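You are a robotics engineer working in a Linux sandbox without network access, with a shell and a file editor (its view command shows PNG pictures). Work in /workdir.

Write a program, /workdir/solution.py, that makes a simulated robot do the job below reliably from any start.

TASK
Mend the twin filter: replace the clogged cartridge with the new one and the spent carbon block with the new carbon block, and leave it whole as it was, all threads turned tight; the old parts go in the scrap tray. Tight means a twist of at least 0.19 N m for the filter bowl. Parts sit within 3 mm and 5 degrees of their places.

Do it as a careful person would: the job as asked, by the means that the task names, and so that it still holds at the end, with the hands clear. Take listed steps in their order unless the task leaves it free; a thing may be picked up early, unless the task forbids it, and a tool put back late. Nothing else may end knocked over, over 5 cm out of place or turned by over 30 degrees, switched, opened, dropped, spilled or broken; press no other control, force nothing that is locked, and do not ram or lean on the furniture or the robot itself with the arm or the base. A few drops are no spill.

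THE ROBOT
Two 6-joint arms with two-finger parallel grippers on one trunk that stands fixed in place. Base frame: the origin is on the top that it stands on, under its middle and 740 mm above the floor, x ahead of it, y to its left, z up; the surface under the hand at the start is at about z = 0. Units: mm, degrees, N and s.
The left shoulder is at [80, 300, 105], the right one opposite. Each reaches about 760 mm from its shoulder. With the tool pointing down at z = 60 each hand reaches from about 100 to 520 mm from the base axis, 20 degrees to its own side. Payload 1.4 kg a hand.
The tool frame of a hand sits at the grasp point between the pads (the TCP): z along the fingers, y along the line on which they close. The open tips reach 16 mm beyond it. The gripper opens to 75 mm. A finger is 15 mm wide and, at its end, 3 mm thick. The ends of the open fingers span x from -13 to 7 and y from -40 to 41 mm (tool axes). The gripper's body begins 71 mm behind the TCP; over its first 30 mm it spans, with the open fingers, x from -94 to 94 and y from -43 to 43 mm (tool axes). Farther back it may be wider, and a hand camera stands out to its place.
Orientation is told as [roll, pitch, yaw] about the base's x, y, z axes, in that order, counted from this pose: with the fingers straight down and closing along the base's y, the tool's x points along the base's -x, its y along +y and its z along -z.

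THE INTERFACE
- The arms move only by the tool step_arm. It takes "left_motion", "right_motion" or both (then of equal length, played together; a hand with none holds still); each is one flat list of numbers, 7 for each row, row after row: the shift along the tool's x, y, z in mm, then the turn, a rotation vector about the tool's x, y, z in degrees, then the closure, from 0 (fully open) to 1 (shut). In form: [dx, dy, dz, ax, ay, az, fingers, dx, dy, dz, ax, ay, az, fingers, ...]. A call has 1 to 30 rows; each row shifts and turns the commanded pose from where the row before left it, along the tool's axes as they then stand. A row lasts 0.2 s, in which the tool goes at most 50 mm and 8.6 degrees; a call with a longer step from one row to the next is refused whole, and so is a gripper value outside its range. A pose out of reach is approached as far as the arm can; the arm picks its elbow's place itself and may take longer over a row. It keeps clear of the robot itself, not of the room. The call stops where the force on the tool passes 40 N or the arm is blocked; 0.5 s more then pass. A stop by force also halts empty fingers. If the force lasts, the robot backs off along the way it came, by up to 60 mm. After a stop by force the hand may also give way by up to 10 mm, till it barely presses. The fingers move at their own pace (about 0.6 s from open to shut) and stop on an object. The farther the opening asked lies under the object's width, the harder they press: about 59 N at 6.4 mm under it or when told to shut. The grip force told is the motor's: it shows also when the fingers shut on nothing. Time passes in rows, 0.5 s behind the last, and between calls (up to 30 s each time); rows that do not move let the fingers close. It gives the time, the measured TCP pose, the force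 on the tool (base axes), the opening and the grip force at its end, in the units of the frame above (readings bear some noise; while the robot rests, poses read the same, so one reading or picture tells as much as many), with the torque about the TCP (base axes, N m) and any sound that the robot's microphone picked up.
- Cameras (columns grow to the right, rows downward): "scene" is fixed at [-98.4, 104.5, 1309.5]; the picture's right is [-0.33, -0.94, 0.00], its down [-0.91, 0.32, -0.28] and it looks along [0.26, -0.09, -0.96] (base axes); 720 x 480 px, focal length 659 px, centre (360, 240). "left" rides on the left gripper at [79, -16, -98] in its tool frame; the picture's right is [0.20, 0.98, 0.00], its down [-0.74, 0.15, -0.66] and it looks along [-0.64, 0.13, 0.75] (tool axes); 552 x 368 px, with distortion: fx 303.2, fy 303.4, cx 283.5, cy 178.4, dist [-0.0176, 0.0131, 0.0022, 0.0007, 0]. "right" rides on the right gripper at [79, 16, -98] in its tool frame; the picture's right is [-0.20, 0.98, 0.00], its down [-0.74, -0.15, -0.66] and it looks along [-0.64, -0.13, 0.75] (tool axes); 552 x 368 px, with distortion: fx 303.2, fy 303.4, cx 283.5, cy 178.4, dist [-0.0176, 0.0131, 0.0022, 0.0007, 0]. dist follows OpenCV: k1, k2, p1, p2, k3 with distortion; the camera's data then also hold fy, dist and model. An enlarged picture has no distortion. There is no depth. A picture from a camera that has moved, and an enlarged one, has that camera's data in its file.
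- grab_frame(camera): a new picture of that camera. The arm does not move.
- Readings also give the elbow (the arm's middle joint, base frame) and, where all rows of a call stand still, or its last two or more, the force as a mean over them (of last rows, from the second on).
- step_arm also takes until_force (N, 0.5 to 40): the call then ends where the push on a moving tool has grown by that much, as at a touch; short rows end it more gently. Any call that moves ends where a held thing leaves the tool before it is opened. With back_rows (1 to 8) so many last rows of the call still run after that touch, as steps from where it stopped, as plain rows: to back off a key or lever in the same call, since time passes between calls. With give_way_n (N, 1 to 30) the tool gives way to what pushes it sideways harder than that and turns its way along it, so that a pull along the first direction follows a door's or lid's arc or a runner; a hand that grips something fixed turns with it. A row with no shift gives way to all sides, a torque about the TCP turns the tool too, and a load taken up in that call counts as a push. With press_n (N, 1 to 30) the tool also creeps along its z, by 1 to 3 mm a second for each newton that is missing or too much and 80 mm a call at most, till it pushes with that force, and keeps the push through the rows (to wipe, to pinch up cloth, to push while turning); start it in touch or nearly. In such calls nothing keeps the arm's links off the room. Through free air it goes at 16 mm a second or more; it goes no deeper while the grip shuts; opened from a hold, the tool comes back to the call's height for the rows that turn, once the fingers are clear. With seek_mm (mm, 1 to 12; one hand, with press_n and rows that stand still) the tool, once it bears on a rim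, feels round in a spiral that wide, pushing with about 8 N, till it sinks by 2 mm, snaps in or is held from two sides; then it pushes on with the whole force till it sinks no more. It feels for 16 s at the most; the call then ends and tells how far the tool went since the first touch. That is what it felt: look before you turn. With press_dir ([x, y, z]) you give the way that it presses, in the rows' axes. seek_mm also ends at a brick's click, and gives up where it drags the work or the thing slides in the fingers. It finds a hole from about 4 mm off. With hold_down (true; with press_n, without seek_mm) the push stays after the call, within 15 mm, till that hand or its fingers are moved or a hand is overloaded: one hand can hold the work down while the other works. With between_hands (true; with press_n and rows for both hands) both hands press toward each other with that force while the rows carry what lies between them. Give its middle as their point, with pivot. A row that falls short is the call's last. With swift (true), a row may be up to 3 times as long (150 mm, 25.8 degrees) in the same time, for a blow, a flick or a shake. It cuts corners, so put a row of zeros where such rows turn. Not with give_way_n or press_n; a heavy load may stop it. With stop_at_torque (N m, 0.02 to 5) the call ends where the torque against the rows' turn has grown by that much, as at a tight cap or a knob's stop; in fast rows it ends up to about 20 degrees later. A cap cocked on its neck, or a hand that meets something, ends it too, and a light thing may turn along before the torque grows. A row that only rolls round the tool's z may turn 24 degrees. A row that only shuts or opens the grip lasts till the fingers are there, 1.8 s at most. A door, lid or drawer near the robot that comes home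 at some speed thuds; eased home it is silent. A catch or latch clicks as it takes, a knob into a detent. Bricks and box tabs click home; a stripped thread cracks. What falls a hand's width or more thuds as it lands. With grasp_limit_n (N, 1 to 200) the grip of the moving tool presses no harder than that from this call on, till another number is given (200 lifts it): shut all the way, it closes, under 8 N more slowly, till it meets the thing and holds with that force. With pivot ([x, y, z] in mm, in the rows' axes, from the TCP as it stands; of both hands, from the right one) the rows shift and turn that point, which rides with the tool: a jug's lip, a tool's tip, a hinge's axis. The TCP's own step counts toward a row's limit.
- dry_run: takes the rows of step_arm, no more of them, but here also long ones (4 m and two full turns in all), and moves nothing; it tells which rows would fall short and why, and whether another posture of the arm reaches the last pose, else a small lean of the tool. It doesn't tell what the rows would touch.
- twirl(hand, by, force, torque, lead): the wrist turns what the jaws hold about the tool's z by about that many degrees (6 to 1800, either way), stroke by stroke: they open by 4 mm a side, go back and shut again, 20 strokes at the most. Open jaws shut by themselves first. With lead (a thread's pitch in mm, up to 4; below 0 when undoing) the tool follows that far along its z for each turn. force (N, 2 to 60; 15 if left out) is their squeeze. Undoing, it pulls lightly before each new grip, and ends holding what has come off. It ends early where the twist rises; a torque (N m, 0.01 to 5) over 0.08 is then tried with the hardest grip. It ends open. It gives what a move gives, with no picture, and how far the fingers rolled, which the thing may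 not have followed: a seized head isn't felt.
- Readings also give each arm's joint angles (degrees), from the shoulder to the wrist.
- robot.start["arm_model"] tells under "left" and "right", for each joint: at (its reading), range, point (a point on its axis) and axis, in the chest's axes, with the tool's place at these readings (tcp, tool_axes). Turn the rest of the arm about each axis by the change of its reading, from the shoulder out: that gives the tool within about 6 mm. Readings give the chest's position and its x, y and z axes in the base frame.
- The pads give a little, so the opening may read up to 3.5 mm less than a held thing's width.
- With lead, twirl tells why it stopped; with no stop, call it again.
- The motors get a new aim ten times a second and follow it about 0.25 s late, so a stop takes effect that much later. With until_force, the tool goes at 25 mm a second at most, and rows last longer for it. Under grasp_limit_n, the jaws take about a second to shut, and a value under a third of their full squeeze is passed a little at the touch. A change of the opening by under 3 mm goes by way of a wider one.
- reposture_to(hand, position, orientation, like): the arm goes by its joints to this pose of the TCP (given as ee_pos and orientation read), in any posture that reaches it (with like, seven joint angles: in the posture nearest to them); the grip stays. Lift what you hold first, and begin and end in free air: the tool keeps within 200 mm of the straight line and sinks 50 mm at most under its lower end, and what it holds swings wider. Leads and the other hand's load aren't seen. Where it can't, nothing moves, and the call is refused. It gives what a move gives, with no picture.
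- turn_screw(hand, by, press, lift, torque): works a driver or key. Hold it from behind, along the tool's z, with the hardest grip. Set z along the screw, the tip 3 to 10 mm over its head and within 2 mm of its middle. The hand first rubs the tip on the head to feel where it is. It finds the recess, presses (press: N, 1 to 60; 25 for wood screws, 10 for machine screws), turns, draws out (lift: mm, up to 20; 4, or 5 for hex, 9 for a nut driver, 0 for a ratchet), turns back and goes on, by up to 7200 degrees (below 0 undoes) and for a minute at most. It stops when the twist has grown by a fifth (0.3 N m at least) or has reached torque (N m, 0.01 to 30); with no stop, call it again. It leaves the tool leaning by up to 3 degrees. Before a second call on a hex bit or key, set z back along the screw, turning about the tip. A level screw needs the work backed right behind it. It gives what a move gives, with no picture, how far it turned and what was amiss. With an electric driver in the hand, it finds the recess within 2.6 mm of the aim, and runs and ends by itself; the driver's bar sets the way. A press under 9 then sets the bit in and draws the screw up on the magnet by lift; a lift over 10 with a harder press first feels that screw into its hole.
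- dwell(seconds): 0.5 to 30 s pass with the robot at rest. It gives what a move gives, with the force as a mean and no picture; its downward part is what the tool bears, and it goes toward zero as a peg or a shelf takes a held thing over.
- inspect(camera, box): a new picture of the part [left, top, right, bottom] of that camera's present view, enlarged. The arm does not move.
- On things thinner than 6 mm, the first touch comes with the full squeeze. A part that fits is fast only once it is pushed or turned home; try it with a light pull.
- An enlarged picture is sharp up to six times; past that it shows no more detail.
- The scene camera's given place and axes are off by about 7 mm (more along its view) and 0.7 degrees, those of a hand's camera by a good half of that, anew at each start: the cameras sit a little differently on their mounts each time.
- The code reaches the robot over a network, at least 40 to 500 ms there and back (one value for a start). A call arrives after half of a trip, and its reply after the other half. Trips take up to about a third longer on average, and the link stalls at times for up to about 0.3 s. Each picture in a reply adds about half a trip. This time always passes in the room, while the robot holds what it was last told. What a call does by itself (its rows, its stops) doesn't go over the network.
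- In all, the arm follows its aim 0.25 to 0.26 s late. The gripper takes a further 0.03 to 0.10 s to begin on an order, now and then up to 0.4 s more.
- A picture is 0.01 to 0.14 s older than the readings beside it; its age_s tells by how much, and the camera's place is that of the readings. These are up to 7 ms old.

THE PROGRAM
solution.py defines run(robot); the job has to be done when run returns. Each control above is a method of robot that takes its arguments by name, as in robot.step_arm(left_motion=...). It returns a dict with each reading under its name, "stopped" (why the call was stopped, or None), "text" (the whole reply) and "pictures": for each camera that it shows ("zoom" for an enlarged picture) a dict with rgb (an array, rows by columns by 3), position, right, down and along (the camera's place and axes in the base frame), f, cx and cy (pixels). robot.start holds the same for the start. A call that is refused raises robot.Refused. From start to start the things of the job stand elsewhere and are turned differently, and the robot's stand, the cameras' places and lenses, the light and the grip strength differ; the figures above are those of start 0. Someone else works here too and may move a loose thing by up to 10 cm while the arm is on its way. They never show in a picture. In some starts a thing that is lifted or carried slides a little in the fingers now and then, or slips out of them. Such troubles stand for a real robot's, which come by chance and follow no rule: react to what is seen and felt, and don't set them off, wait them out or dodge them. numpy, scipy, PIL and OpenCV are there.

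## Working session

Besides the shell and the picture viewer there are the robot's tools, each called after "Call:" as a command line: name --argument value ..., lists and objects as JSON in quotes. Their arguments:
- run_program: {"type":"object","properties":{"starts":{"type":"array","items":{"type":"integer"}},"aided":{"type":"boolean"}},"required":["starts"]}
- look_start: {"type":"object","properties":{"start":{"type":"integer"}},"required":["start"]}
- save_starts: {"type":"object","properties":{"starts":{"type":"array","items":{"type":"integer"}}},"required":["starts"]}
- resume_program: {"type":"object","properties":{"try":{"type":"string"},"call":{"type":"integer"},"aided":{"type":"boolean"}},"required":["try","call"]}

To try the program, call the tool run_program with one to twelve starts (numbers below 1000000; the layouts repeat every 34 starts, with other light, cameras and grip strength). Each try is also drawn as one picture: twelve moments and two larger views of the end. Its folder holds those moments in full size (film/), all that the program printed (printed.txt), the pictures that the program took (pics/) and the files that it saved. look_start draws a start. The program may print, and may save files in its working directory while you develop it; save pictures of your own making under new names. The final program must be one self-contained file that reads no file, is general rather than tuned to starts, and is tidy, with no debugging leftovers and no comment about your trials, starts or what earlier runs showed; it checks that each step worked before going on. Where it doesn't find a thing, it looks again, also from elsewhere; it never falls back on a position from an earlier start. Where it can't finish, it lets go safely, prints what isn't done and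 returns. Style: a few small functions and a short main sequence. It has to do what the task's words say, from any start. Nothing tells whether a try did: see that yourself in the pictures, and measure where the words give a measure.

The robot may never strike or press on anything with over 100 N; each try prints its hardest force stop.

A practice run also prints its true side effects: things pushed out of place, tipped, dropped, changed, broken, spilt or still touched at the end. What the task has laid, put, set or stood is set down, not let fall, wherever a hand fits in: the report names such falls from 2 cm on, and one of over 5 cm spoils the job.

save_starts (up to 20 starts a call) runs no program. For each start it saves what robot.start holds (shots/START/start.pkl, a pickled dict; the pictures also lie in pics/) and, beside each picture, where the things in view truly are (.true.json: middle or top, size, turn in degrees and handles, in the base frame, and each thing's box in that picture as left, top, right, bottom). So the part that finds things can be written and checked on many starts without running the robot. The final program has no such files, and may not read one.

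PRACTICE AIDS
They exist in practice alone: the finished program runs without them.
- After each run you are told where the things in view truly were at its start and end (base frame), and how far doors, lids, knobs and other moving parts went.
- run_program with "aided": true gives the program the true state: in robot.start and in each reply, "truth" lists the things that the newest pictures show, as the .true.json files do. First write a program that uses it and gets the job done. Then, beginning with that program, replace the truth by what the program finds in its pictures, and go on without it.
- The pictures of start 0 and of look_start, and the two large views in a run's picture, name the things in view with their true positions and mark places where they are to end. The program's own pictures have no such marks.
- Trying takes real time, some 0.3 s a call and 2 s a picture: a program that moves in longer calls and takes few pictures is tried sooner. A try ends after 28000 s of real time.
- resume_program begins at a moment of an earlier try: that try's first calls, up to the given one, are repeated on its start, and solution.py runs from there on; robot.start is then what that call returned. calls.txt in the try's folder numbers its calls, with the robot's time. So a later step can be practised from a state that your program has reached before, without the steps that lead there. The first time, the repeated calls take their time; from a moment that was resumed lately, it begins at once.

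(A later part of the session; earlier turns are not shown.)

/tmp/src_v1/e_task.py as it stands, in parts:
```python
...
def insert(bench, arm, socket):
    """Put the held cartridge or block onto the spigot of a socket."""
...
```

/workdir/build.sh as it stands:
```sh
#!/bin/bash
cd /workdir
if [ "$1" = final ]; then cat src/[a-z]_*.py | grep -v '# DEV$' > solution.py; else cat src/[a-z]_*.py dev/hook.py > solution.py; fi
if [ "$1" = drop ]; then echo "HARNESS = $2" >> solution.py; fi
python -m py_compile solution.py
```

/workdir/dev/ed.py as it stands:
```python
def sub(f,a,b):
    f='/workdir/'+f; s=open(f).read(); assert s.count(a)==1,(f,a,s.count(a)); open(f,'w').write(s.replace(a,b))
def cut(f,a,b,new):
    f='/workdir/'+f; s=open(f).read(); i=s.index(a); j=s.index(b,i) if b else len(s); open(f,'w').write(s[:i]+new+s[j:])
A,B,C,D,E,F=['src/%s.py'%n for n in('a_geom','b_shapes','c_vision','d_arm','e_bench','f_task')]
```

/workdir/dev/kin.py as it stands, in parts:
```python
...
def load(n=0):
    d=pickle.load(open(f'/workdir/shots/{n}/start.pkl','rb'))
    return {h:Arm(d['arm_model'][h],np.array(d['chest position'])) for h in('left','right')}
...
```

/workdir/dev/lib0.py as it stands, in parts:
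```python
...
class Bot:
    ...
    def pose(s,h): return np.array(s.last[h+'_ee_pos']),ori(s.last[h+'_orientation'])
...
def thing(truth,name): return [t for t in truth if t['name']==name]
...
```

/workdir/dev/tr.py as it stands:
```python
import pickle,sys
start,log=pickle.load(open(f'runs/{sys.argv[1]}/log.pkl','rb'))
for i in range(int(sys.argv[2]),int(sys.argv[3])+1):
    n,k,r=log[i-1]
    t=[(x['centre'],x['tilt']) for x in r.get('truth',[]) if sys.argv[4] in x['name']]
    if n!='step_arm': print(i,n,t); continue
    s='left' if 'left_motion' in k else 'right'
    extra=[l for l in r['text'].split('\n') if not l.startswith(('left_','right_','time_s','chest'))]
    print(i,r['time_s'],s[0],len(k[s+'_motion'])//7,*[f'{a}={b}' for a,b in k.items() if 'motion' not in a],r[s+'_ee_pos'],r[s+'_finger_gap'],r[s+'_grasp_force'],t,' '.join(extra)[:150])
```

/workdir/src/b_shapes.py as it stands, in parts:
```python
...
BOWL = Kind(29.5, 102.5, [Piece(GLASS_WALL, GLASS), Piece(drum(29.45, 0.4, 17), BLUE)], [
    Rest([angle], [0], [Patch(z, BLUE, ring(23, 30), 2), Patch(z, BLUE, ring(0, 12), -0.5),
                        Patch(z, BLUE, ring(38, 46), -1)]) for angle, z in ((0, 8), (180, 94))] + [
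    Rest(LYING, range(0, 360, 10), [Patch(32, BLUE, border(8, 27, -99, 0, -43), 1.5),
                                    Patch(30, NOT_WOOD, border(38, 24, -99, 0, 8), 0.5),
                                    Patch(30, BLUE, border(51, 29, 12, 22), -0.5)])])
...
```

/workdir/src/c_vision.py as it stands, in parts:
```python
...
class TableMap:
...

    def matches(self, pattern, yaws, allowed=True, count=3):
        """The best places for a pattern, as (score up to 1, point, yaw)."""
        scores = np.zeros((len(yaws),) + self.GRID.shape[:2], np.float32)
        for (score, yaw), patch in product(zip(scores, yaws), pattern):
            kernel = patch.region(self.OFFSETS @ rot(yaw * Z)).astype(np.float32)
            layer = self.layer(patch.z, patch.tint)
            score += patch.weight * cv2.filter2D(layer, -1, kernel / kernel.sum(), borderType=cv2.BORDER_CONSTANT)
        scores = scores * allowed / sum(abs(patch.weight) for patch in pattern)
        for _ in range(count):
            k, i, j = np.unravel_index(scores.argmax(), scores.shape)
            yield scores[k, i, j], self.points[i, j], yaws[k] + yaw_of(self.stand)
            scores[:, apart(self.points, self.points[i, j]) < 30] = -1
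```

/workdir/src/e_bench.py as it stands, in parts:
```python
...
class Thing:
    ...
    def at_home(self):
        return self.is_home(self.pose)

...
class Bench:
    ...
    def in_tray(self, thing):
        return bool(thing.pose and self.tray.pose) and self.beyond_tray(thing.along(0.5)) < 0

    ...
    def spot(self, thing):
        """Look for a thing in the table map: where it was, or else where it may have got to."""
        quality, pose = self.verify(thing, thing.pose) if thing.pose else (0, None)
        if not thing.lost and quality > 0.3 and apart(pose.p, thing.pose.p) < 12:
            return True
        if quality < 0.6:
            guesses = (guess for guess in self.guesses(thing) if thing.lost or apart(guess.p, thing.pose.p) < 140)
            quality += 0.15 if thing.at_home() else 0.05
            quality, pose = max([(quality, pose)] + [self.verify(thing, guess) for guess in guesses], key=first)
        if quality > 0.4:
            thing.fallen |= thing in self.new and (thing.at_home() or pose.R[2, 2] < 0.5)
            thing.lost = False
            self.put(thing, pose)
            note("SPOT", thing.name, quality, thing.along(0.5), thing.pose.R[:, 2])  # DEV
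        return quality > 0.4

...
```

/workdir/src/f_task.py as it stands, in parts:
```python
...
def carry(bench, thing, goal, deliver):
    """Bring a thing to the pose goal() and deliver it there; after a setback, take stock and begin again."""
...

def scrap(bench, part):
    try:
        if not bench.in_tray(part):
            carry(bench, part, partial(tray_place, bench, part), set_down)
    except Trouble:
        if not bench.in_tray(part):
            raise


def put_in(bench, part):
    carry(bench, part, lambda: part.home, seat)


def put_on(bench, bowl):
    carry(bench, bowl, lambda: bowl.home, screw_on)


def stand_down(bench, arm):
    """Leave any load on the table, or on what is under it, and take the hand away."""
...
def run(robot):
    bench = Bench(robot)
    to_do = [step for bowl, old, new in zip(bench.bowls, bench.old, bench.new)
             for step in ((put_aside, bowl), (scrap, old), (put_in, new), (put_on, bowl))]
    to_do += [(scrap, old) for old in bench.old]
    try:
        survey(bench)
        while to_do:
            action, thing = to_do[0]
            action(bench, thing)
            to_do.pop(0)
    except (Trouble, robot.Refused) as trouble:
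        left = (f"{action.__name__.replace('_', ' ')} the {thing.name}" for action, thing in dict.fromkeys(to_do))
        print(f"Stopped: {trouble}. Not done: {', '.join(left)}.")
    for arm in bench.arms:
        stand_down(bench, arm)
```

```bash
cd /workdir; python dev/tr.py 026_start3 185 204 clogged; python dev/tr.py 026_start7 545 555 spent; ls runs/026_start3 | grep -v '^v' | head -20; cat runs/026_start3/report* 2>/dev/null | head
```

```text
185 338.4 r 1 [544.7, -208.3, 20.9] 60.2 0.0 [([558.0, -216.0, 21.0], 90)] right joints allow a turn about the tool's z of: [210.0, -30.0]
186 339.5 r 1 [546.5, -207.8, 21.8] 60.2 0.1 [([558.0, -216.0, 21.0], 90)] right joints allow a turn about the tool's z of: [210.0, -30.0]
187 341.2 r 1 grasp_limit_n=200 [546.7, -206.4, 20.7] 40.4 55.0 [([559.0, -215.0, 21.0], 90)] right joints allow a turn about the tool's z of: [210.0, -30.0]
188 342.6 r 3 [545.8, -207.1, 50.3] 40.4 54.5 [([558.0, -216.0, 50.0], 90)] right joints allow a turn about the tool's z of: [70.0, -30.0]
189 346.9 r 7 [548.6, -209.6, 225.9] 40.4 55.1 [([560.0, -218.0, 227.0], 86)] right joints allow a turn about the tool's z of: [20.0, -30.0]
190 347.8 r 1 [548.6, -209.8, 225.7] 40.4 54.3 [([560.0, -218.0, 227.0], 86)] right joints allow a turn about the tool's z of: [20.0, -30.0]
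191 grab_frame [([560.0, -218.0, 227.0], 86)]
192 352.7 r 17 [451.9, -324.2, 236.2] 40.4 54.5 [([454.0, -325.0, 217.0], 179)] right joints allow a turn about the tool's z of: [140.0, -100.0]
193 353.6 r 1 [451.9, -325.6, 235.9] 40.4 54.4 [([454.0, -325.0, 217.0], 179)] right joints allow a turn about the tool's z of: [140.0, -100.0]
194 grab_frame [([454.0, -325.0, 217.0], 179)]
195 355.9 r 4 [453.9, -325.8, 105.8] 40.4 54.5 [([456.0, -326.0, 87.0], 179)] right joints allow a turn about the tool's z of: [140.0, -90.0]
196 356.9 r 1 [453.6, -327.1, 105.3] 40.4 55.0 [([456.0, -326.0, 86.0], 179)] right joints allow a turn about the tool's z of: [140.0, -90.0]
197 grab_frame [([456.0, -326.0, 86.0], 179)]
198 359.2 r 2 until_force=10 [453.4, -326.0, 87.5] 40.4 54.0 [([456.0, -325.0, 69.0], 179)] right joints allow a turn about the tool's z of: [140.0, -90.0]
199 361.1 r 5 until_force=7 [458.1, -327.2, 69.3] 40.4 54.8 [([461.0, -325.0, 50.0], 179)] right joints allow a turn about the tool's z of: [140.0, -90.0]
200 362.3 r 1 grasp_limit_n=200 [456.9, -326.6, 68.0] 60.4 0.0 [([462.0, -325.0, 50.0], 180)] right joints allow a turn about the tool's z of: [140.0, -90.0]
201 364.1 r 5 [433.9, -337.0, 120.7] 60.4 0.1 [([462.0, -325.0, 50.0], 180)] right joints allow a turn about the tool's z of: [150.0, -90.0]
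202 365.2 r 1 [434.0, -337.1, 120.6] 60.4 0.1 [([462.0, -325.0, 50.0], 180)] right joints allow a turn about the tool's z of: [150.0, -90.0]
203 grab_frame [([462.0, -325.0, 50.0], 180)]
204 368.9 r 4 [434.4, -337.1, 237.8] 60.4 0.0 [([462.0, -325.0, 50.0], 180)] right joints allow a turn about the tool's z of: [150.0, -90.0]
545 grab_frame [([274.0, -150.0, 81.0], 178)]
546 1021.0 r 2 until_force=10 [269.3, -154.2, 100.3] 40.5 56.9 [([275.0, -148.0, 67.0], 178)] right joints allow a turn about the tool's z of: [160.0, -90.0]
547 1021.9 r 1 [269.2, -155.1, 99.2] 40.5 56.3 [([274.0, -148.0, 66.0], 178)] right joints allow a turn about the tool's z of: [160.0, -80.0]
548 1023.7 r 5 until_force=7 [272.6, -153.4, 83.2] 40.5 56.8 [([279.0, -146.0, 51.0], 178)] right joints allow a turn about the tool's z of: [160.0, -90.0]
549 1024.9 r 2 until_force=12 [274.0, -153.0, 82.9] 40.5 56.7 [([280.0, -145.0, 51.0], 177)] right joints allow a turn about the tool's z of: [160.0, -90.0]
550 1026.0 r 1 grasp_limit_n=200 [269.7, -153.8, 76.6] 60.5 0.0 [([281.0, -143.0, 50.0], 180)] right joints allow a turn about the tool's z of: [160.0, -90.0]
551 1027.9 r 5 [260.9, -176.4, 130.5] 60.5 0.1 [([281.0, -143.0, 50.0], 180)] right joints allow a turn about the tool's z of: [180.0, -70.0]
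552 1028.9 r 1 [260.9, -176.9, 130.5] 60.5 0.0 [([281.0, -143.0, 50.0], 180)] right joints allow a turn about the tool's z of: [180.0, -70.0]
553 grab_frame [([281.0, -143.0, 50.0], 180)]
554 1031.4 r 4 [260.8, -176.7, 241.4] 60.5 0.0 [([281.0, -143.0, 50.0], 180)] right joints allow a turn about the tool's z of: [180.0, -70.0]
555 1034.4 r 11 [354.2, -334.9, 250.4] 60.5 0.0 [([281.0, -143.0, 50.0], 180)] right joints allow a turn about the tool's z of: [120.0, -120.0]
calls.txt
film
film.png
log.pkl
notes.txt
pics
printed.txt
solution.py
```

```bash
cd /workdir; for d in runs/02[2-6]_*; do echo == $d; grep -E "DROP (clogged|spent)|PLAN (clogged|spent)|stop (clogged|spent)" $d/notes.txt | cut -c1-130; done 2>/dev/null | head -150
```

```text
== runs/022_start0
  96   178 PLAN clogged cartridge right 18 29 17.73 28.55 0
 106   200 stop clogged cartridge 17.76 [ -22.9 -296.9    4. ] [0. 0. 1.] 18.22
 266   511 PLAN spent carbon block right 14 28 15.00 24.25 0
 276   533 stop spent carbon block 13.00 [ -19.1 -373.4    4. ] [0. 0. 1.] -76.02
 279   537 DROP spent carbon block [  5.1 -44.8 170.1]
 305   577 PLAN spent carbon block right 18 29 16.97 27.42 0
 320   603 stop spent carbon block 16.90 [ -16.7 -379.7    4. ] [0. 0. 1.] 12.41
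== runs/022_start1
  96   165 PLAN clogged cartridge right 14 28 18.00 30.86 0
 106   186 stop clogged cartridge 17.99 [  81.8 -227.4    4. ] [0. 0. 1.] 18.72
== runs/022_start2
 100   157 PLAN clogged cartridge right 14 28 17.00 29.92 0
 110   176 stop clogged cartridge 17.00 [  29.7 -377.4    4. ] [0. 0. 1.] -29.18
 329   531 PLAN spent carbon block right 14 28 15.00 30.15 0
 336   546 stop spent carbon block 17.00 [  30.4 -382.7    4. ] [0. 0. 1.] -30.44
 339   549 DROP spent carbon block [  2.8 -46.3 175. ]
 367   587 PLAN spent carbon block right 14 28 18.00 34.44 0
 367   587 PLAN spent carbon block right 14 28 18.00 34.44 0
 367   587 PLAN spent carbon block right 14 28 18.00 34.44 0
 367   587 PLAN spent carbon block right 14 28 18.00 34.44 0
 367   587 PLAN spent carbon block right 14 28 18.00 34.44 0
 367   587 PLAN spent carbon block right 14 28 18.00 34.44 0
 367   587 PLAN spent carbon block right 14 28 18.00 34.44 0
 367   587 PLAN spent carbon block right 14 28 18.00 34.44 0
 367   587 PLAN spent carbon block right 14 28 18.00 34.44 0
 367   587 PLAN spent carbon block right 14 28 18.00 34.44 0
 367   587 PLAN spent carbon block right 14 28 18.00 34.44 0
== runs/022_start3
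 145   267 PLAN clogged cartridge right 14 28 18.00 27.83 0
 155   288 stop clogged cartridge 17.99 [  95.7 -292.6    4. ] [0. 0. 1.] -4.04
 327   599 PLAN spent carbon block right 14 28 15.00 27.01 0
 336   617 stop spent carbon block 17.00 [  36.9 -234.3    4. ] [0. 0. 1.] -9.76
 336   617 DROP spent carbon block [  0.1 -53.3  62.9]
== runs/023_start0
  95   177 PLAN clogged cartridge right 18 29 17.73 27.47 0
 103   197 stop clogged cartridge 16.64 [ -22.6 -296.7    4. ] [0. 0. 1.] -1.80
== runs/023_start1
  96   165 PLAN clogged cartridge right 14 28 18.00 30.87 0
 104   183 stop clogged cartridge 17.99 [  81.4 -227.4    4. ] [0. 0. 1.] 18.63
== runs/023_start2
 100   157 PLAN clogged cartridge right 14 28 18.00 31.77 0
 110   176 stop clogged cartridge 18.00 [  28.6 -377.8    4. ] [0. 0. 1.] -14.45
 113   180 DROP clogged cartridge [  5.6  61.2 168.1]
 137   209 PLAN clogged cartridge right -62 22 17.02 -0.50 0
 149   227 stop clogged cartridge -5.53 [  28.6 -377.8    4. ] [0. 0. 1.] 95.55
 189   279 stop clogged cartridge -4.54 [  29.8 -382.     4. ] [0. 0. 1.] 94.60
 198   295 stop clogged cartridge -4.69 [  24.  -378.1    4. ] [0. 0. 1.] 95.18
 360   572 PLAN spent carbon block right 14 28 15.20 27.16 0
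 369   587 stop spent carbon block 15.33 [   4.9 -301.     4. ] [0. 0. 1.] -34.03
 369   587 DROP spent carbon block [ -3.2 -54.9  63.2]
 393   618 PLAN spent carbon block right 14 28 15.20 27.16 0
 398   632 stop spent carbon block 15.33 [   4.9 -301.     4. ] [0. 0. 1.] -34.03
 408   647 stop spent carbon block 15.33 [  16.6 -301.3    4. ] [0. 0. 1.] -34.44
== runs/023_start4
 100   159 PLAN clogged cartridge right 18 29 17.73 25.78 0
 110   178 stop clogged cartridge 17.74 [  62.  -341.1    4. ] [0. 0. 1.] -3.53
 319   536 PLAN spent carbon block right 14 28 14.67 24.93 0
 328   552 stop spent carbon block 16.43 [  53.2 -260.     4. ] [0. 0. 1.] 9.27
== runs/024_start0
  98   179 PLAN clogged cartridge right 18 29 17.73 27.46 0
 108   200 stop clogged cartridge 16.64 [ -23.  -296.6    4. ] [0. 0. 1.] -1.91
== runs/024_start1
  98   165 PLAN clogged cartridge right 14 28 18.00 30.87 0
 106   184 stop clogged cartridge 17.98 [  81.2 -227.4    4. ] [0. 0. 1.] 18.78
== runs/024_start5
 107   194 PLAN clogged cartridge right 18 29 17.73 26.57 0
 117   216 stop clogged cartridge 17.77 [  84.5 -276.8    4. ] [0. 0. 1.] 17.06
 321   600 PLAN spent carbon block right 14 28 14.95 27.89 0
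 330   620 stop spent carbon block 17.97 [  73.6 -357.9    4. ] [0. 0. 1.] 2.99
 333   624 DROP spent carbon block [  0.4 -43.7 169.7]
 481   900 PLAN spent carbon block right -52 22 -9.21 -43.83 2
 494   929 stop spent carbon block -8.55 [-210.6 -138.     0. ] [0. 0. 1.] -5.16
 509   959 PLAN spent carbon block right 30 30 14.51 25.86 0
 522   982 stop spent carbon block 16.51 [  73.6 -357.9    4. ] [0. 0. 1.] 2.99
== runs/024_start6
  97   162 PLAN clogged cartridge right 26 30 16.96 20.83 0
 105   180 stop clogged cartridge 17.19 [  67.7 -354.5    4. ] [0. 0. 1.] 2.66
 519   883 PLAN spent carbon block right 22 29 14.63 22.99 0
 529   903 stop spent carbon block 17.28 [  11.  -303.3    4. ] [0. 0. 1.] 11.94
== runs/025_start0
  95   179 PLAN clogged cartridge right 18 (29, 6) 17.73 27.47 0
 104   199 stop clogged cartridge 16.64 [ -23.  -296.8    4. ] [0. 0. 1.] -2.01
 269   529 PLAN spent carbon block right 14 (28, 6) 14.67 25.57 0
 276   547 DROP spent carbon block [  0.2 -52.   28. ]
 277   550 stop spent carbon block 14.70 [ -16.3 -375.3    4. ] [0. 0. 1.] 8.31
== runs/025_start1
  98   168 PLAN clogged cartridge right 14 (28, 6) 18.00 30.83 0
 108   188 stop clogged cartridge 17.33 [  81.7 -227.7    4. ] [0. 0. 1.] 28.59
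== runs/025_start7
 100   176 PLAN clogged cartridge right 14 (28, 6) 18.00 29.22 0
 109   194 stop clogged cartridge 17.98 [  80.8 -221.6    4. ] [0. 0. 1.] 28.53
 360   636 PLAN spent carbon block right 14 (28, 6) 15.33 29.67 0
 370   656 stop spent carbon block 17.33 [   3.5 -216.3    4. ] [0. 0. 1.] 28.22
 373   659 DROP spent carbon block [  4.8 -37.3 170.2]
== runs/025_start8
  98   183 PLAN clogged cartridge right 22 (29, 6) 17.47 23.83 0
 106   203 stop clogged cartridge 17.47 [  80.7 -242.5    4. ] [0. 0. 1.] 20.75
 109   207 DROP clogged cartridge [  8.6  66.9 171.2]
== runs/026_start10
  98   158 PLAN clogged cartridge right 18 (29, 6) 17.73 22.46 0
 106   175 stop clogged cartridge 14.66 [  91.2 -197.     4. ] [0. 0. 1.] 78.46
 346   566 PLAN spent carbon block right 14 (28, 6) 14.79 26.10 0
 356   585 stop spent carbon block 16.67 [  63.6 -269.     4. ] [0. 0. 1.] 39.34
== runs/026_start3
 139   259 PLAN clogged cartridge right 14 (28, 6) 18.00 27.77 0
 149   280 stop clogged cartridge 17.97 [  96.7 -292.8    4. ] [0. 0. 1.] -4.03
 152   284 DROP clogged cartridge [  9.5  61.6 172.8]
 176   319 PLAN clogged cartridge right 52 (29, 6) 10.00 8.45 0
 188   343 stop clogged cartridge 14.78 [  96.7 -292.8    4. ] [0. 0. 1.] 25.97
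 351   650 PLAN spent carbon block right 14 (28, 6) 14.00 26.38 0
 360   667 stop spent carbon block 17.86 [  38.8 -237.6    4. ] [0. 0. 1.] 4.68
== runs/026_start7
 100   178 PLAN clogged cartridge right 14 (28, 6) 18.00 29.20 0
 110   198 stop clogged cartridge 17.98 [  81.1 -221.6    4. ] [0. 0. 1.] 28.39
 387   711 PLAN spent carbon block right 14 (28, 6) 15.33 29.66 0
 397   731 stop spent carbon block 17.33 [   4.1 -216.4    4. ] [0. 0. 1.] 27.96
 400   734 DROP spent carbon block [  2.3 -39.9 172.2]
 424   768 PLAN spent carbon block right -76 (12, 3) -4.20 -33.54 2
 454   832 PLAN spent carbon block right -52 (22, 0) 1.85 2.15 0
 482   874 PLAN spent carbon block right -62 (22, 1) -4.13 -16.54 2
 490   907 PLAN spent carbon block right -76 (16, 16) -6.42 -50.42 2
 503   942 stop spent carbon block 13.82 [106.7 150.9  21. ] [ 0.5 -0.9  0. ] -160.00
 522   983 PLAN spent carbon block right 62 (24, 18) 10.40 -1.19 0
 535  1005 stop spent carbon block 14.22 [  16.3 -213.6    4. ] [0. 0. 1.] 66.78
== runs/026_start8
 100   188 PLAN clogged cartridge right 22 (29, 6) 17.47 23.89 0
 108   208 stop clogged cartridge 17.46 [  80.9 -242.6    4. ] [0. 0. 1.] 20.86
 111   212 DROP clogged cartridge [  5.   64.8 170.7]
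 135   249 PLAN clogged cartridge right -62 (15, 14) -10.99 -36.07 2
 147   284 stop clogged cartridge 9.10 [ -58.3 -315.8    0. ] [0. 0. 1.] 135.67
 165   315 PLAN clogged cartridge right 14 (28, 6) 17.33 32.48 0
 176   338 stop clogged cartridge 17.98 [  80.9 -242.6    4. ] [0. 0. 1.] 20.86
 508  1038 PLAN spent carbon block right 14 (28, 6) 14.67 22.86 0
 518  1060 stop spent carbon block 14.67 [  83.3 -321.     4. ] [0. 0. 1.] 58.52
```

```bash
cd /workdir; python - <<'E'
import sys; sys.path.insert(0,'dev')
from ed import *
sub(E,'thing.fallen |= thing in self.new and (thing.at_home() or pose.R[2, 2] < 0.5)','thing.fallen |= thing.kind is not BOWL and (thing.at_home() or pose.R[2, 2] < 0.5)')
E
./build.sh drop "(2, [1,5])"
```

```text
(no output)
```

Call:
run_program --starts '[3,11,12]' --aided true

```text
start 3: the program ran to its end; ended at 977 s after 549 calls; force stops 0; side effects: none; picture: runs/027_start3/film.png
truly, at the start (base frame, mm): new cartridge middle [256.0, -311.0, 46.0], turned -139.0 degrees; new carbon block middle [163.0, -240.0, 46.0], turned 56.0 degrees; filter bowl middle [360.0, 22.0, 80.0], turned -90.0 degrees; filter bowl middle [360.0, -82.0, 80.0], turned -90.0 degrees; clogged cartridge middle [360.0, 22.0, 74.0], turned -90.0 degrees; spent carbon block middle [360.0, -82.0, 74.0], turned -90.0 degrees; scrap top [426.0, -293.0, 4.0], turned -44.0 degrees; scrap tray middle [426.0, -293.0, 15.0], turned -44.0 degrees; cross screwdriver middle [485.0, 390.0, 15.0], turned -90.0 degrees; bare marble slab middle [350.0, 450.0, 16.0], turned -90.0 degrees; finished plate stand middle [670.0, 510.0, 64.0], turned -90.0 degrees; twin filter leaflet middle [678.0, -13.0, 133.0], turned -91.0 degrees
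truly, at the end (base frame, mm): new cartridge middle [360.0, 22.0, 74.0], turned -67.0 degrees; new carbon block middle [360.0, -82.0, 74.0], turned 103.0 degrees; filter bowl middle [360.0, 22.0, 80.0], turned 176.0 degrees; filter bowl middle [360.0, -82.0, 80.0], turned -152.0 degrees; clogged cartridge middle [459.0, -325.0, 50.0], turned 149.0 degrees; spent carbon block middle [398.0, -267.0, 50.0], turned 97.0 degrees; scrap tray middle [426.0, -293.0, 15.0], turned -44.0 degrees; bare marble slab middle [350.0, 450.0, 16.0], turned -90.0 degrees; cross screwdriver middle [485.0, 390.0, 15.0], turned -90.0 degrees; finished plate stand middle [670.0, 510.0, 64.0], turned -90.0 degrees
HARNESS {(5, 0): 5, (1, 0): 6} /workdir/runs/027_start3
 109   192 DROP clogged cartridge [ 0.3 50.9 68. ]
 110   198 SETBACK the clogged cartridge slipped out of the fingers
 133   228 SPOT clogged cartridge 0.76 [ 89.3 260.3  20. ] [-1.  0.  0.]
 133   228 PLAN clogged cartridge right 62 (24, 18) 9.87 -5.93 0
 162   278 PLAN new cartridge right 14 (28, 6) 16.67 28.68 0
 193   321 PLAN sediment bowl left 18 (29, 6) 17.73 28.77 0
 321   580 DROP spent carbon block [ -2.3 -53.6  60.1]
 322   584 SETBACK the spent carbon block slipped out of the fingers
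 345   615 SPOT spent carbon block 0.74 [154.2 103.5  21.1] [-1.  -0.3  0. ]
 345   615 PLAN spent carbon block left -76 (58, 16) 15.11 -25.92 2
 374   676 PLAN spent carbon block left -62 (22, 1) 15.59 -1.79 1
 379   686 END spent carbon block True 0.15 False
 382   690 END spent carbon block True 0.06 False
 402   721 END spent carbon block True 0.05 False
 402   721 PLAN spent carbon block right 14 (28, 6) 18.00 32.57 0
 408   735 END spent carbon block True 0.13 False
 434   770 END spent carbon block True 0.18 False
 434   770 PLAN new carbon block left 30 (30, 6) -3.31 -3.79 1
 441   789 REACH
 444   792 REACH
 445   792 REACH
 446   794 REACH
 467   820 PLAN carbon bowl right 22 (29, 6) 17.47 27.25 0
END cpu 74

start 11: the program ran to its end; ended at 959 s after 588 calls; force stops 0; side effects: wf old carbon was dropped, not set down; picture: runs/027_start11/film.png
truly, at the start (base frame, mm): new cartridge middle [387.0, 27.0, 46.0], turned -28.0 degrees; new carbon block middle [109.0, -16.0, 46.0], turned -113.0 degrees; filter bowl middle [310.0, 122.0, 80.0], turned -90.0 degrees; filter bowl middle [310.0, 18.0, 80.0], turned -90.0 degrees; clogged cartridge middle [310.0, 122.0, 74.0], turned -90.0 degrees; spent carbon block middle [310.0, 18.0, 74.0], turned -90.0 degrees; scrap top [320.0, -160.0, 4.0], turned -117.0 degrees; scrap tray middle [320.0, -160.0, 15.0], turned -117.0 degrees; cross screwdriver middle [435.0, 490.0, 15.0], turned -90.0 degrees; bare marble slab middle [300.0, 550.0, 16.0], turned -90.0 degrees; twin filter leaflet middle [548.0, 1.0, 133.0], turned -90.0 degrees; finished plate stand middle [620.0, 610.0, 64.0], turned -90.0 degrees
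truly, at the end (base frame, mm): new cartridge middle [310.0, 122.0, 74.0], turned -73.0 degrees; new carbon block middle [310.0, 18.0, 74.0], turned -91.0 degrees; filter bowl middle [310.0, 122.0, 80.0], turned -106.0 degrees; filter bowl middle [310.0, 18.0, 80.0], turned -108.0 degrees; clogged cartridge middle [336.0, -100.0, 50.0], turned 107.0 degrees; spent carbon block middle [305.0, -197.0, 50.0], turned 78.0 degrees; scrap top [321.0, -160.0, 4.0], turned -117.0 degrees; cross screwdriver middle [435.0, 490.0, 15.0], turned -90.0 degrees; scrap tray middle [321.0, -160.0, 15.0], turned -117.0 degrees; bare marble slab middle [300.0, 550.0, 16.0], turned -90.0 degrees; twin filter leaflet middle [557.0, 0.0, 133.0], turned -91.0 degrees; finished plate stand middle [620.0, 610.0, 64.0], turned -90.0 degrees
HARNESS {(5, 0): 16, (1, 0): 10} /workdir/runs/027_start11
 111   179 DROP clogged cartridge [  7.6  62.6 170.5]
 112   182 SETBACK the clogged cartridge slipped out of the fingers
 135   208 SPOT clogged cartridge 0.69 [116.8  46.9  20.5] [-0.2  1.   0. ]
 135   208 PLAN clogged cartridge left -52 (22, 0) 5.08 -18.27 0
 140   218 END clogged cartridge True 0.57 True
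 140   218 SETBACK the clogged cartridge is not as it seemed
 141   220 PLAN clogged cartridge left 104 (52, 3) 12.14 -15.39 2
 149   248 END clogged cartridge False 0.54 False
 172   292 PLAN clogged cartridge left 52 (29, 6) 12.01 13.23 0
 203   330 PLAN new cartridge left 8 (28, 6) 3.70 13.47 0
 231   363 PLAN sediment bowl left 14 (28, 6) 18.00 34.83 0
 357   608 DROP spent carbon block [   3.5 -261.7  176.9]
 358   611 SETBACK the spent carbon block slipped out of the fingers
 383   639 SPOT clogged cartridge 0.73 [  23.4 -178.5   52. ] [0. 0. 1.]
 383   639 SPOT spent carbon block 0.50 [  35.7 -221.8   21.4] [-0.8 -0.6  0. ]
 383   639 PLAN spent carbon block right -52 (22, 0) 2.36 0.62 0
 387   648 END spent carbon block True 0.82 True
 387   648 SETBACK the spent carbon block is not as it seemed
 388   650 PLAN spent carbon block right 104 (80, 3) -1.55 -27.60 2
 393   665 END spent carbon block False 1.12 False
 396   669 END spent carbon block False 0.99 False
 419   703 END spent carbon block False 1.06 False
 419   703 PLAN spent carbon block left -52 (22, 0) 8.90 -19.54 0
 425   716 END spent carbon block True 0.17 False
 426   718 REACH
 428   719 END spent carbon block True 0.10 False
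 429   720 REACH
 430   721 REACH
 431   722 REACH
 451   749 END spent carbon block True 0.04 False
 451   749 PLAN spent carbon block right 14 (28, 6) 18.00 35.14 0
 457   762 END spent carbon block True 0.04 False
 482   789 END spent carbon block True 0.12 False
 482   789 PLAN new carbon block right 14 (28, 6) 18.00 27.49 0
 510   821 PLAN carbon bowl left 18 (29, 6) 17.73 29.96 0
END cpu 111

start 12: the program ran to its end; ended at 547 s after 350 calls; force stops 0; side effects: wf old carbon was dropped, not set down; picture: runs/027_start12/film.png
truly, at the start (base frame, mm): new cartridge middle [161.0, -196.0, 46.0], turned -142.0 degrees; new carbon block middle [256.0, -273.0, 46.0], turned -174.0 degrees; filter bowl middle [310.0, 72.0, 80.0], turned -90.0 degrees; filter bowl middle [310.0, -32.0, 80.0], turned -90.0 degrees; clogged cartridge middle [310.0, 72.0, 74.0], turned -90.0 degrees; spent carbon block middle [310.0, -32.0, 74.0], turned -90.0 degrees; scrap top [410.0, -216.0, 4.0], turned -94.0 degrees; scrap tray middle [410.0, -216.0, 15.0], turned -94.0 degrees; cross screwdriver middle [435.0, 440.0, 15.0], turned -90.0 degrees; bare marble slab middle [300.0, 500.0, 16.0], turned -90.0 degrees; twin filter leaflet middle [606.0, -141.0, 133.0], turned -89.0 degrees; finished plate stand middle [620.0, 560.0, 64.0], turned -90.0 degrees
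truly, at the end (base frame, mm): new cartridge middle [310.0, 72.0, 74.0], turned -125.0 degrees; new carbon block middle [256.0, -273.0, 46.0], turned -174.0 degrees; filter bowl middle [310.0, 72.0, 80.0], turned -110.0 degrees; filter bowl middle [193.0, -8.0, 51.0], turned -142.0 degrees; clogged cartridge middle [414.0, -170.0, 50.0], turned -120.0 degrees; spent carbon block middle [440.0, -206.0, 35.0], turned 144.0 degrees; scrap top [410.0, -216.0, 4.0], turned -94.0 degrees; scrap tray middle [410.0, -216.0, 15.0], turned -94.0 degrees; cross screwdriver middle [435.0, 440.0, 15.0], turned -90.0 degrees; bare marble slab middle [300.0, 500.0, 16.0], turned -90.0 degrees; twin filter leaflet middle [606.0, -141.0, 133.0], turned -89.0 degrees; finished plate stand middle [620.0, 560.0, 64.0], turned -90.0 degrees
HARNESS {(5, 0): 19, (1, 0): 19} /workdir/runs/027_start12
 113   181 DROP clogged cartridge [ 119.3 -193.2  174.5]
 116   185 SLID 72.39 87.00 [ 10.4  -1.5 -40.7  -1.    0.7  -0.1] |cca 119,-191,5 y-117 t2
 277   456 DROP spent carbon block [  8.5 -39.6 171.5]
 278   462 SETBACK the spent carbon block slipped out of the fingers
Stopped: the spent carbon block is not to be found. Not done: scrap the spent carbon block, put in the new carbon block, put on the carbon bowl, scrap the clogged cartridge.
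END cpu 30
```

```bash
cd /workdir; python dev/tr.py 027_start11 356 360 spent; python dev/tr.py 027_start11 476 483 spent;  python dev/tr.py 027_start11 198 204 clogged; python dev/tr.py 027_start3 158 163 clogged;  python dev/tr.py 026_start3 152 156 clogged; python dev/tr.py 027_start12 277 281 spent; grep -E "verify spent|guess spent" runs/027_start12/notes.txt | cut -c1-140
```

```text
356 607.8 r 1 [300.9, -202.0, 227.9] 40.3 54.4 [([305.0, -194.0, 220.0], 8)] right joints allow a turn about the tool's z of: [130.0, -120.0]
357 grab_frame [([305.0, -194.0, 220.0], 8)]
358 611.2 r 8 [301.6, -202.7, 99.2] 0.0 41.5 [([343.0, -151.0, 25.0], 90)] right joints allow a turn about the tool's z of: [130.0, -120.0] heard: thud
359 612.9 r 5 [277.8, -213.5, 153.7] 0.0 41.4 [([343.0, -151.0, 25.0], 90)] right joints allow a turn about the tool's z of: [130.0, -120.0]
360 614.1 r 3 [278.9, -213.1, 228.9] 0.0 41.7 [([343.0, -151.0, 25.0], 90)] right joints allow a turn about the tool's z of: [130.0, -120.0]
476 782.9 r 1 [300.2, -203.4, 78.7] 40.9 53.8 [([304.0, -197.0, 66.0], 1)] right joints allow a turn about the tool's z of: [120.0, -130.0]
477 783.8 r 1 [301.7, -202.3, 80.4] 40.9 53.9 [([305.0, -197.0, 68.0], 0)] right joints allow a turn about the tool's z of: [120.0, -130.0]
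478 785.7 r 5 until_force=7 [301.5, -202.8, 62.4] 40.9 54.6 [([305.0, -197.0, 50.0], 0)] right joints allow a turn about the tool's z of: [120.0, -130.0] stopped in row 5 (right hand): the force on the tool changed by as much as was asked;
479 786.8 r 1 grasp_limit_n=200 [301.5, -202.7, 62.2] 59.8 0.0 [([305.0, -197.0, 50.0], 0)] right joints allow a turn about the tool's z of: [120.0, -130.0]
480 788.4 r 5 [279.2, -212.8, 115.3] 59.8 0.0 [([305.0, -197.0, 50.0], 0)] right joints allow a turn about the tool's z of: [120.0, -130.0]
481 789.2 r 1 [279.3, -212.9, 115.3] 59.8 0.1 [([305.0, -197.0, 50.0], 0)] right joints allow a turn about the tool's z of: [120.0, -130.0]
482 grab_frame [([305.0, -197.0, 50.0], 0)]
483 791.6 r 4 [280.4, -210.7, 229.7] 59.8 0.0 [([305.0, -197.0, 50.0], 0)] right joints allow a turn about the tool's z of: [120.0, -130.0]
198 324.6 l 1 [326.9, -133.8, 97.7] 40.9 54.6 [([337.0, -125.0, 67.0], 1)] left joints allow a turn about the tool's z of: [140.0, -90.0]
199 326.4 l 6 until_force=7 [328.2, -137.5, 80.9] 40.9 53.4 [([339.0, -129.0, 50.0], 1)] left joints allow a turn about the tool's z of: [140.0, -90.0]
200 327.4 l 1 grasp_limit_n=200 [327.7, -137.6, 80.5] 59.8 0.0 [([339.0, -130.0, 50.0], 0)] left joints allow a turn about the tool's z of: [140.0, -90.0]
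201 329.1 l 5 [306.7, -124.9, 135.0] 59.8 0.1 [([339.0, -130.0, 50.0], 0)] left joints allow a turn about the tool's z of: [150.0, -90.0]
202 329.9 l 1 [306.8, -124.9, 134.8] 59.8 0.1 [([339.0, -130.0, 50.0], 0)] left joints allow a turn about the tool's z of: [150.0, -90.0]
203 grab_frame [([339.0, -130.0, 50.0], 0)]
204 332.8 l 4 [308.0, -121.7, 254.0] 59.8 0.2 [([339.0, -130.0, 50.0], 0)] left joints allow a turn about the tool's z of: [150.0, -90.0]
158 274.3 r 2 until_force=12 [444.7, -331.1, 75.0] 41.0 54.8 [([458.0, -325.0, 51.0], 178)] right joints allow a turn about the tool's z of: [140.0, -100.0]
159 275.5 r 1 grasp_limit_n=200 [442.2, -330.8, 69.1] 60.1 0.0 [([459.0, -325.0, 50.0], 180)] right joints allow a turn about the tool's z of: [140.0, -100.0]
160 277.4 r 5 [419.8, -340.7, 122.3] 60.1 0.0 [([459.0, -325.0, 50.0], 180)] right joints allow a turn about the tool's z of: [140.0, -90.0]
161 278.4 r 1 [419.9, -340.6, 122.1] 60.1 0.0 [([459.0, -325.0, 50.0], 180)] right joints allow a turn about the tool's z of: [140.0, -90.0]
162 grab_frame [([459.0, -325.0, 50.0], 180)]
163 282.2 r 5 [420.6, -339.7, 238.1] 60.1 0.0 [([459.0, -325.0, 50.0], 180)] right joints allow a turn about the tool's z of: [140.0, -90.0]
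152 grab_frame [([361.0, 23.0, 217.0], 11)]
153 290.0 r 18 [451.3, -320.5, 236.7] 0.0 42.3 [([558.0, -217.0, 21.0], 90)] right joints allow a turn about the tool's z of: [110.0, -130.0] heard: thud
154 291.5 r 3 [352.3, -334.2, 251.9] 0.0 42.7 [([558.0, -217.0, 21.0], 90)] right joints allow a turn about the tool's z of: [120.0, -120.0]
155 295.2 l 15 [306.0, 227.7, 289.9] 75.0 0.1 [([558.0, -217.0, 21.0], 90)] left joints allow a turn about the tool's z of: [240.0, -10.0]
156 296.2 l 1 [306.0, 227.6, 289.9] 75.0 0.0 [([558.0, -217.0, 21.0], 90)] left joints allow a turn about the tool's z of: [240.0, -10.0]
277 grab_frame [([312.0, -30.0, 216.0], 12)]
278 461.9 r 20 [403.4, -254.6, 236.2] 0.0 39.6 [([440.0, -206.0, 35.0], 75)] right joints allow a turn about the tool's z of: [100.0, -140.0] heard: thud
279 463.1 r 3 [354.7, -335.4, 253.2] 0.0 40.5 [([440.0, -206.0, 35.0], 75)] right joints allow a turn about the tool's z of: [120.0, -120.0]
280 466.7 l 15 [305.4, 227.3, 289.3] 74.5 0.0 [([440.0, -206.0, 35.0], 75)] left joints allow a turn about the tool's z of: [240.0, -10.0]
281 467.5 l 1 [305.4, 227.2, 289.3] 74.5 0.1 [([440.0, -206.0, 35.0], 75)] left joints allow a turn about the tool's z of: [240.0, -10.0]
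 301   486 verify spent carbon block 0.11 [  0. -52.  28.] [0. 0. 1.]
 301   486 guess spent carbon block [0] 0.47 [-229.6 -233.2    0. ] 0.13
 301   486 verify spent carbon block 0.18 [-229.6 -233.2    0. ] [0. 0. 1.]
 301   486 guess spent carbon block [0] 0.45 [-222.5  194.8    0. ] 0.13
 301   486 verify spent carbon block 0.30 [-222.5  194.8    0. ] [0. 0. 1.]
 301   486 guess spent carbon block [0] 0.26 [ -61.4 -324.8    0. ] 0.13
 301   486 verify spent carbon block 0.00 [ -61.4 -324.8    0. ] [0. 0. 1.]
 301   486 guess spent carbon block (90, 70, 110) 0.61 [ -61.4 -324.8    0. ] 260.13
 301   486 verify spent carbon block 0.00 [ -53.6 -279.5   21. ] [-0.2 -1.   0. ]
 301   486 verify spent carbon block 0.00 [ -54.  -282.2   19.7] [-0.2 -0.9  0.3]
 301   486 verify spent carbon block 0.01 [ -54.  -282.2   51.2] [-0.2 -0.9 -0.3]
 301   486 guess spent carbon block (90, 70, 110) 0.59 [-241.6 -241.2    0. ] 180.13
 301   486 verify spent carbon block 0.26 [-195.6 -241.1   21. ] [-1. -0.  0.]
 301   486 verify spent carbon block 0.30 [-198.4 -241.1   19.7] [-0.9 -0.   0.3]
 301   486 verify spent carbon block 0.23 [-198.4 -241.1   51.2] [-0.9 -0.  -0.3]
 301   486 guess spent carbon block (90, 70, 110) 0.57 [-242.5  198.8    0. ] 180.13
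 301   486 verify spent carbon block 0.35 [-196.5  198.9   21. ] [-1. -0.  0.]
 301   486 verify spent carbon block 0.24 [-199.3  198.9   19.7] [-0.9 -0.   0.3]
 301   486 verify spent carbon block 0.19 [-199.3  198.9   51.2] [-0.9 -0.  -0.3]
 324   513 verify spent carbon block 0.11 [  0. -52.  28.] [0. 0. 1.]
 324   513 guess spent carbon block [0] 0.45 [-229.6 -233.2    0. ] 0.13
 324   513 verify spent carbon block 0.18 [-229.6 -233.2    0. ] [0. 0. 1.]
 324   513 guess spent carbon block [0] 0.45 [-226.5  194.8    0. ] 0.13
 324   513 verify spent carbon block 0.23 [-226.5  194.8    0. ] [0. 0. 1.]
 324   513 guess spent carbon block [0] 0.27 [ -53.6 -264.8    0. ] 0.13
 324   513 verify spent carbon block 0.22 [ -53.6 -264.8    0. ] [0. 0. 1.]
 324   513 guess spent carbon block (90, 70, 110) 0.72 [ -61.4 -324.8    0. ] 250.13
 324   513 verify spent carbon block 0.06 [ -45.8 -281.6   21. ] [-0.3 -0.9  0. ]
 324   513 verify spent carbon block 0.01 [ -46.7 -284.2   19.7] [-0.3 -0.9  0.3]
 324   513 verify spent carbon block 0.02 [ -46.7 -284.2   51.2] [-0.3 -0.9 -0.3]
 324   513 guess spent carbon block (90, 70, 110) 0.65 [-242.5  198.8    0. ] 180.13
 324   513 verify spent carbon block 0.36 [-196.5  198.9   21. ] [-1. -0.  0.]
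 324   513 verify spent carbon block 0.36 [-199.3  198.9   19.7] [-0.9 -0.   0.3]
 324   513 verify spent carbon block 0.28 [-199.3  198.9   51.2] [-0.9 -0.  -0.3]
 324   513 guess spent carbon block (90, 70, 110) 0.61 [-241.6 -241.2    0. ] 180.13
 324   513 verify spent carbon block 0.19 [-195.6 -241.1   21. ] [-1. -0.  0.]
 324   513 verify spent carbon block 0.25 [-198.4 -241.1   19.7] [-0.9 -0.   0.3]
 324   513 verify spent carbon block 0.19 [-198.4 -241.1   51.2] [-0.9 -0.  -0.3]
 347   540 verify spent carbon block 0.11 [  0. -52.  28.] [0. 0. 1.]
 347   540 guess spent carbon block [0] 0.45 [-226.5  198.8    0. ] 0.13
 347   540 verify spent carbon block 0.22 [-226.5  198.8    0. ] [0. 0. 1.]
 347   540 guess spent carbon block [0] 0.44 [-229.6 -233.2    0. ] 0.13
 347   540 verify spent carbon block 0.17 [-229.6 -233.2    0. ] [0. 0. 1.]
 347   540 guess spent carbon block [0] 0.30 [272.8 435.9   0. ] 0.13
 347   540 verify spent carbon block 0.14 [272.8 435.9   0. ] [0. 0. 1.]
 347   540 guess spent carbon block (90, 70, 110) 0.67 [-242.5  198.8    0. ] 180.13
 347   540 verify spent carbon block 0.29 [-196.5  198.9   21. ] [-1. -0.  0.]
 347   540 verify spent carbon block 0.35 [-199.3  198.9   19.7] [-0.9 -0.   0.3]
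 347   540 verify spent carbon block 0.30 [-199.3  198.9   51.2] [-0.9 -0.  -0.3]
 347   540 guess spent carbon block (90, 70, 110) 0.62 [-241.6 -241.2    0. ] 180.13
 347   540 verify spent carbon block 0.23 [-195.6 -241.1   21. ] [-1. -0.  0.]
 347   540 verify spent carbon block 0.27 [-198.4 -241.1   19.7] [-0.9 -0.   0.3]
 347   540 verify spent carbon block 0.20 [-198.4 -241.1   51.2] [-0.9 -0.  -0.3]
 347   540 guess spent carbon block (90, 70, 110) 0.54 [ -61.4 -324.8    0. ] 260.13
 347   540 verify spent carbon block 0.00 [ -53.6 -279.5   21. ] [-0.2 -1.   0. ]
 347   540 verify spent carbon block 0.00 [ -54.  -282.2   19.7] [-0.2 -0.9  0.3]
 347   540 verify spent carbon block 0.01 [ -54.  -282.2   51.2] [-0.2 -0.9 -0.3]
```

```bash
cd /workdir; cat dev/refind.py; cat dev/pic.py; python - <<'E'
import pickle
s,log=pickle.load(open('runs/027_start12/log.pkl','rb'))
print([(i+1,k['camera']) for i,(n,k,r) in enumerate(log) if n=='grab_frame' and 278<i<303])
E
```

```text
"""refind.py RUN N: replay the run's own program up to its setback at call N, then run the present find_lost on the logged sweeps."""
import sys; sys.path.insert(0,'/workdir/dev')
from replay import *
import numpy as np,time
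d,n=sys.argv[1],int(sys.argv[2])
N={'__name__':'s'}; exec(''.join(open('/workdir/src/'+f).read() for f in sorted(os.listdir('/workdir/src')) if f.endswith('.py')),N)
N['note']=lambda *a,**k: a[0] in ('guess','SPOT') or a[0]=='verify' and a[2]>.25 and print(*a,file=sys.stderr) if a[0]!='SPOT' else print(*a,file=sys.stderr)
def patch(G):
    G['_draw']=lambda v: v.rgb
    spot=G['Bench'].spot
    def sp(self,thing):
        if len(G['_S']['robot'].log)<n or not thing.lost: return spot(self,thing)
        b=N['Bench'].__new__(N['Bench']); b.__dict__.update(self.__dict__)
        for v in b.table.views: v.__class__=N['View']
        b.table=N['TableMap'](b.table.views,b.table.stand)
        thing.kind={'new cartridge':N['CARTRIDGE'],'clogged cartridge':N['CLOGGED_CARTRIDGE'],'spent carbon block':N['SPENT_BLOCK'],'new carbon block':N['BLOCK']}.get(thing.name,N['BOWL'])
        t=time.time(); print(b.spot(thing),time.time()-t,'TRUE',[(np.array(x['centre'])-G['_S']['O'],x['tilt']) for x in G['_S']['robot'].truth if x['name']==thing.name or 'bowl' in thing.name and 'bowl' in x['name']],file=sys.stderr); raise Done
    G['Bench'].spot=sp
replay('runs/'+d,patch=patch)
import pickle,sys,cv2,numpy as np
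# pic.py out run:call:x0,y0,x1,y1 ...
ims=[];L={}
for a in sys.argv[3:]:
    d,c,*box=a.split(':')
    if d not in L: L[d]=pickle.load(open(f'runs/{d}/log.pkl','rb'))[1]
    im=list(L[d][int(c)-1][2]['pictures'].values())[0]['rgb']
    if box: x0,y0,x1,y1=map(int,box[0].split(',')); im=im[y0:y1,x0:x1]
    im=(255*(im/255.)**.7).astype('u1'); H=int(sys.argv[2]); ims.append(cv2.resize(im,(im.shape[1]*H//im.shape[0],H),interpolation=cv2.INTER_CUBIC))
cv2.imwrite(sys.argv[1],np.hstack(ims)[...,::-1])
[(282, 'left'), (285, 'left'), (288, 'left'), (292, 'right'), (295, 'right'), (298, 'right'), (301, 'right')]
```

```bash
cd /workdir; python dev/pic.py t.png 368 027_start12:292 027_start12:295 027_start12:298
```

```text
(no output)
```

View /workdir/t.png

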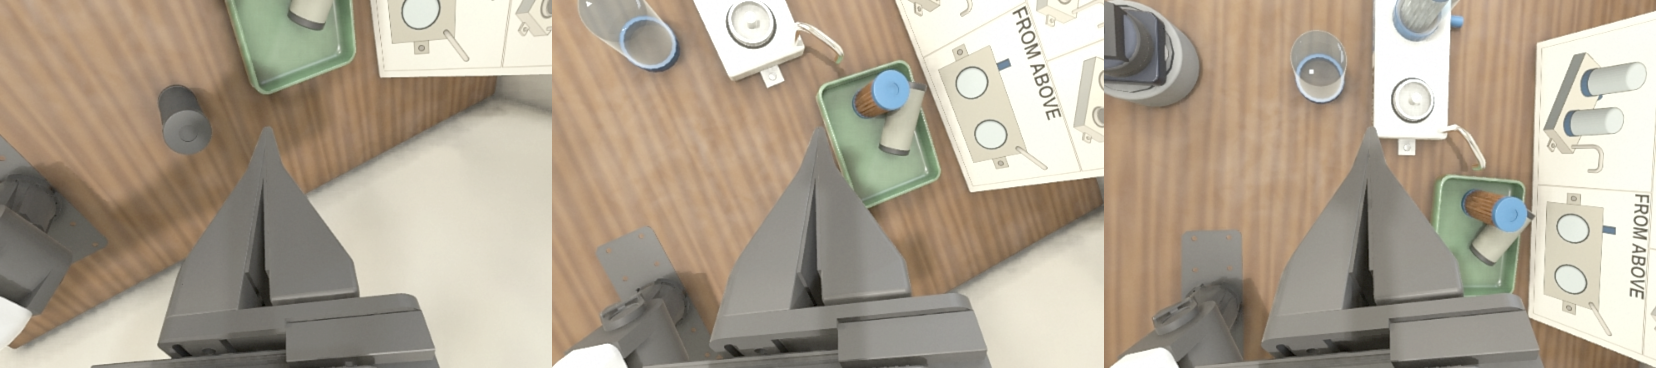

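```bash
cd /workdir; sed -i 's/allowed=True, count=3/allowed=True, count=8/' src/c_vision.py; sed -i "s/N\['note'\]=.*/N['note']=lambda *a,**k: (a[0] in ('guess','SPOT') or a[0]=='verify' and a[2]>.33) and print(*a,file=sys.stderr)/" dev/refind.py; time python dev/refind.py 027_start12 290
```

```text
guess spent carbon block [0] 0.47270066 [-229.6 -233.2    0. ] 0.12581139265344632
guess spent carbon block [0] 0.44768065 [-222.5  194.8    0. ] 0.12581139265344632
guess spent carbon block [0] 0.25968286 [ -61.4 -324.8    0. ] 0.12581139265344632
guess spent carbon block [0] 0.25528336 [ 110.3 -232.5    0. ] 0.12581139265344632
guess spent carbon block [0] 0.24605949 [304.7 460.    0. ] 0.12581139265344632
guess spent carbon block [0] 0.23107103 [240.9 403.8   0. ] 0.12581139265344632
guess spent carbon block [0] 0.2305477 [-213.5 -261.1    0. ] 0.12581139265344632
guess spent carbon block [0] 0.22590283 [ -49.6 -264.8    0. ] 0.12581139265344632
guess spent carbon block (90, 70, 110) 0.6074376 [ -61.4 -324.8    0. ] 260.1258113926534
guess spent carbon block (90, 70, 110) 0.5896598 [-241.6 -241.2    0. ] 180.12581139265345
guess spent carbon block (90, 70, 110) 0.5716798 [-242.5  198.8    0. ] 180.12581139265345
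verify spent carbon block 0.34539935 [-196.5  198.9   21. ] [-1. -0.  0.]
guess spent carbon block (90, 70, 110) 0.4402218 [-249.2 -389.2    0. ] 190.12581139265345
guess spent carbon block (90, 70, 110) 0.3977713 [ 118.4 -252.4    0. ] 220.12581139265345
guess spent carbon block (90, 70, 110) 0.37675712 [ 142.3 -232.4    0. ] 220.12581139265345
verify spent carbon block 0.406651 [ 177.5 -202.7   21. ] [-0.8 -0.6  0. ]
verify spent carbon block 0.3536425 [ 175.4 -204.5   19.7] [-0.7 -0.6  0.3]
guess spent carbon block (90, 70, 110) 0.3527485 [-281.2 -397.3    0. ] 200.12581139265345
guess spent carbon block (90, 70, 110) 0.34077483 [ 174.9 -504.3    0. ] 170.12581139265345
SPOT spent carbon block 0.40665099024772644 [ 138.7 -233.9   21.1] [-0.7 -0.7  0. ]
True 1.3280622959136963 TRUE [(array([ 130., -226.,   35.]), 75)]

real	0m26.997s
user	0m27.214s
sys	0m0.546s
```

```bash
cd /workdir; python - <<'E'
import sys; sys.path.insert(0,'dev')
from ed import *
sub(E,'thing.fallen |= thing.kind is not BOWL and (thing.at_home() or pose.R[2, 2] < 0.5)','thing.fallen |= thing in self.new and (thing.at_home() or pose.R[2, 2] < 0.5)')
cut(F,'def scrap(bench','def put_in(','''def scrap(bench, part):
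    part.lost |= part.pose is None
    if part.lost or not bench.in_tray(part):
        carry(bench, part, partial(tray_place, bench, part), set_down)


def take_out(bench, part):
    """Scrap an old part; once it is off the filter and out of the hand, the rest needn't wait for it."""
    try:
        scrap(bench, part)
    except Trouble:
        if part.lost:
            part.pose, part.lost = None, False
        elif part.pose is None or part.at_home():
            raise


''')
sub(F,'((put_aside, bowl), (scrap, old),','((put_aside, bowl), (take_out, old),')
E
./build.sh drop "(2, [1,5])"
```

```text
(no output)
```

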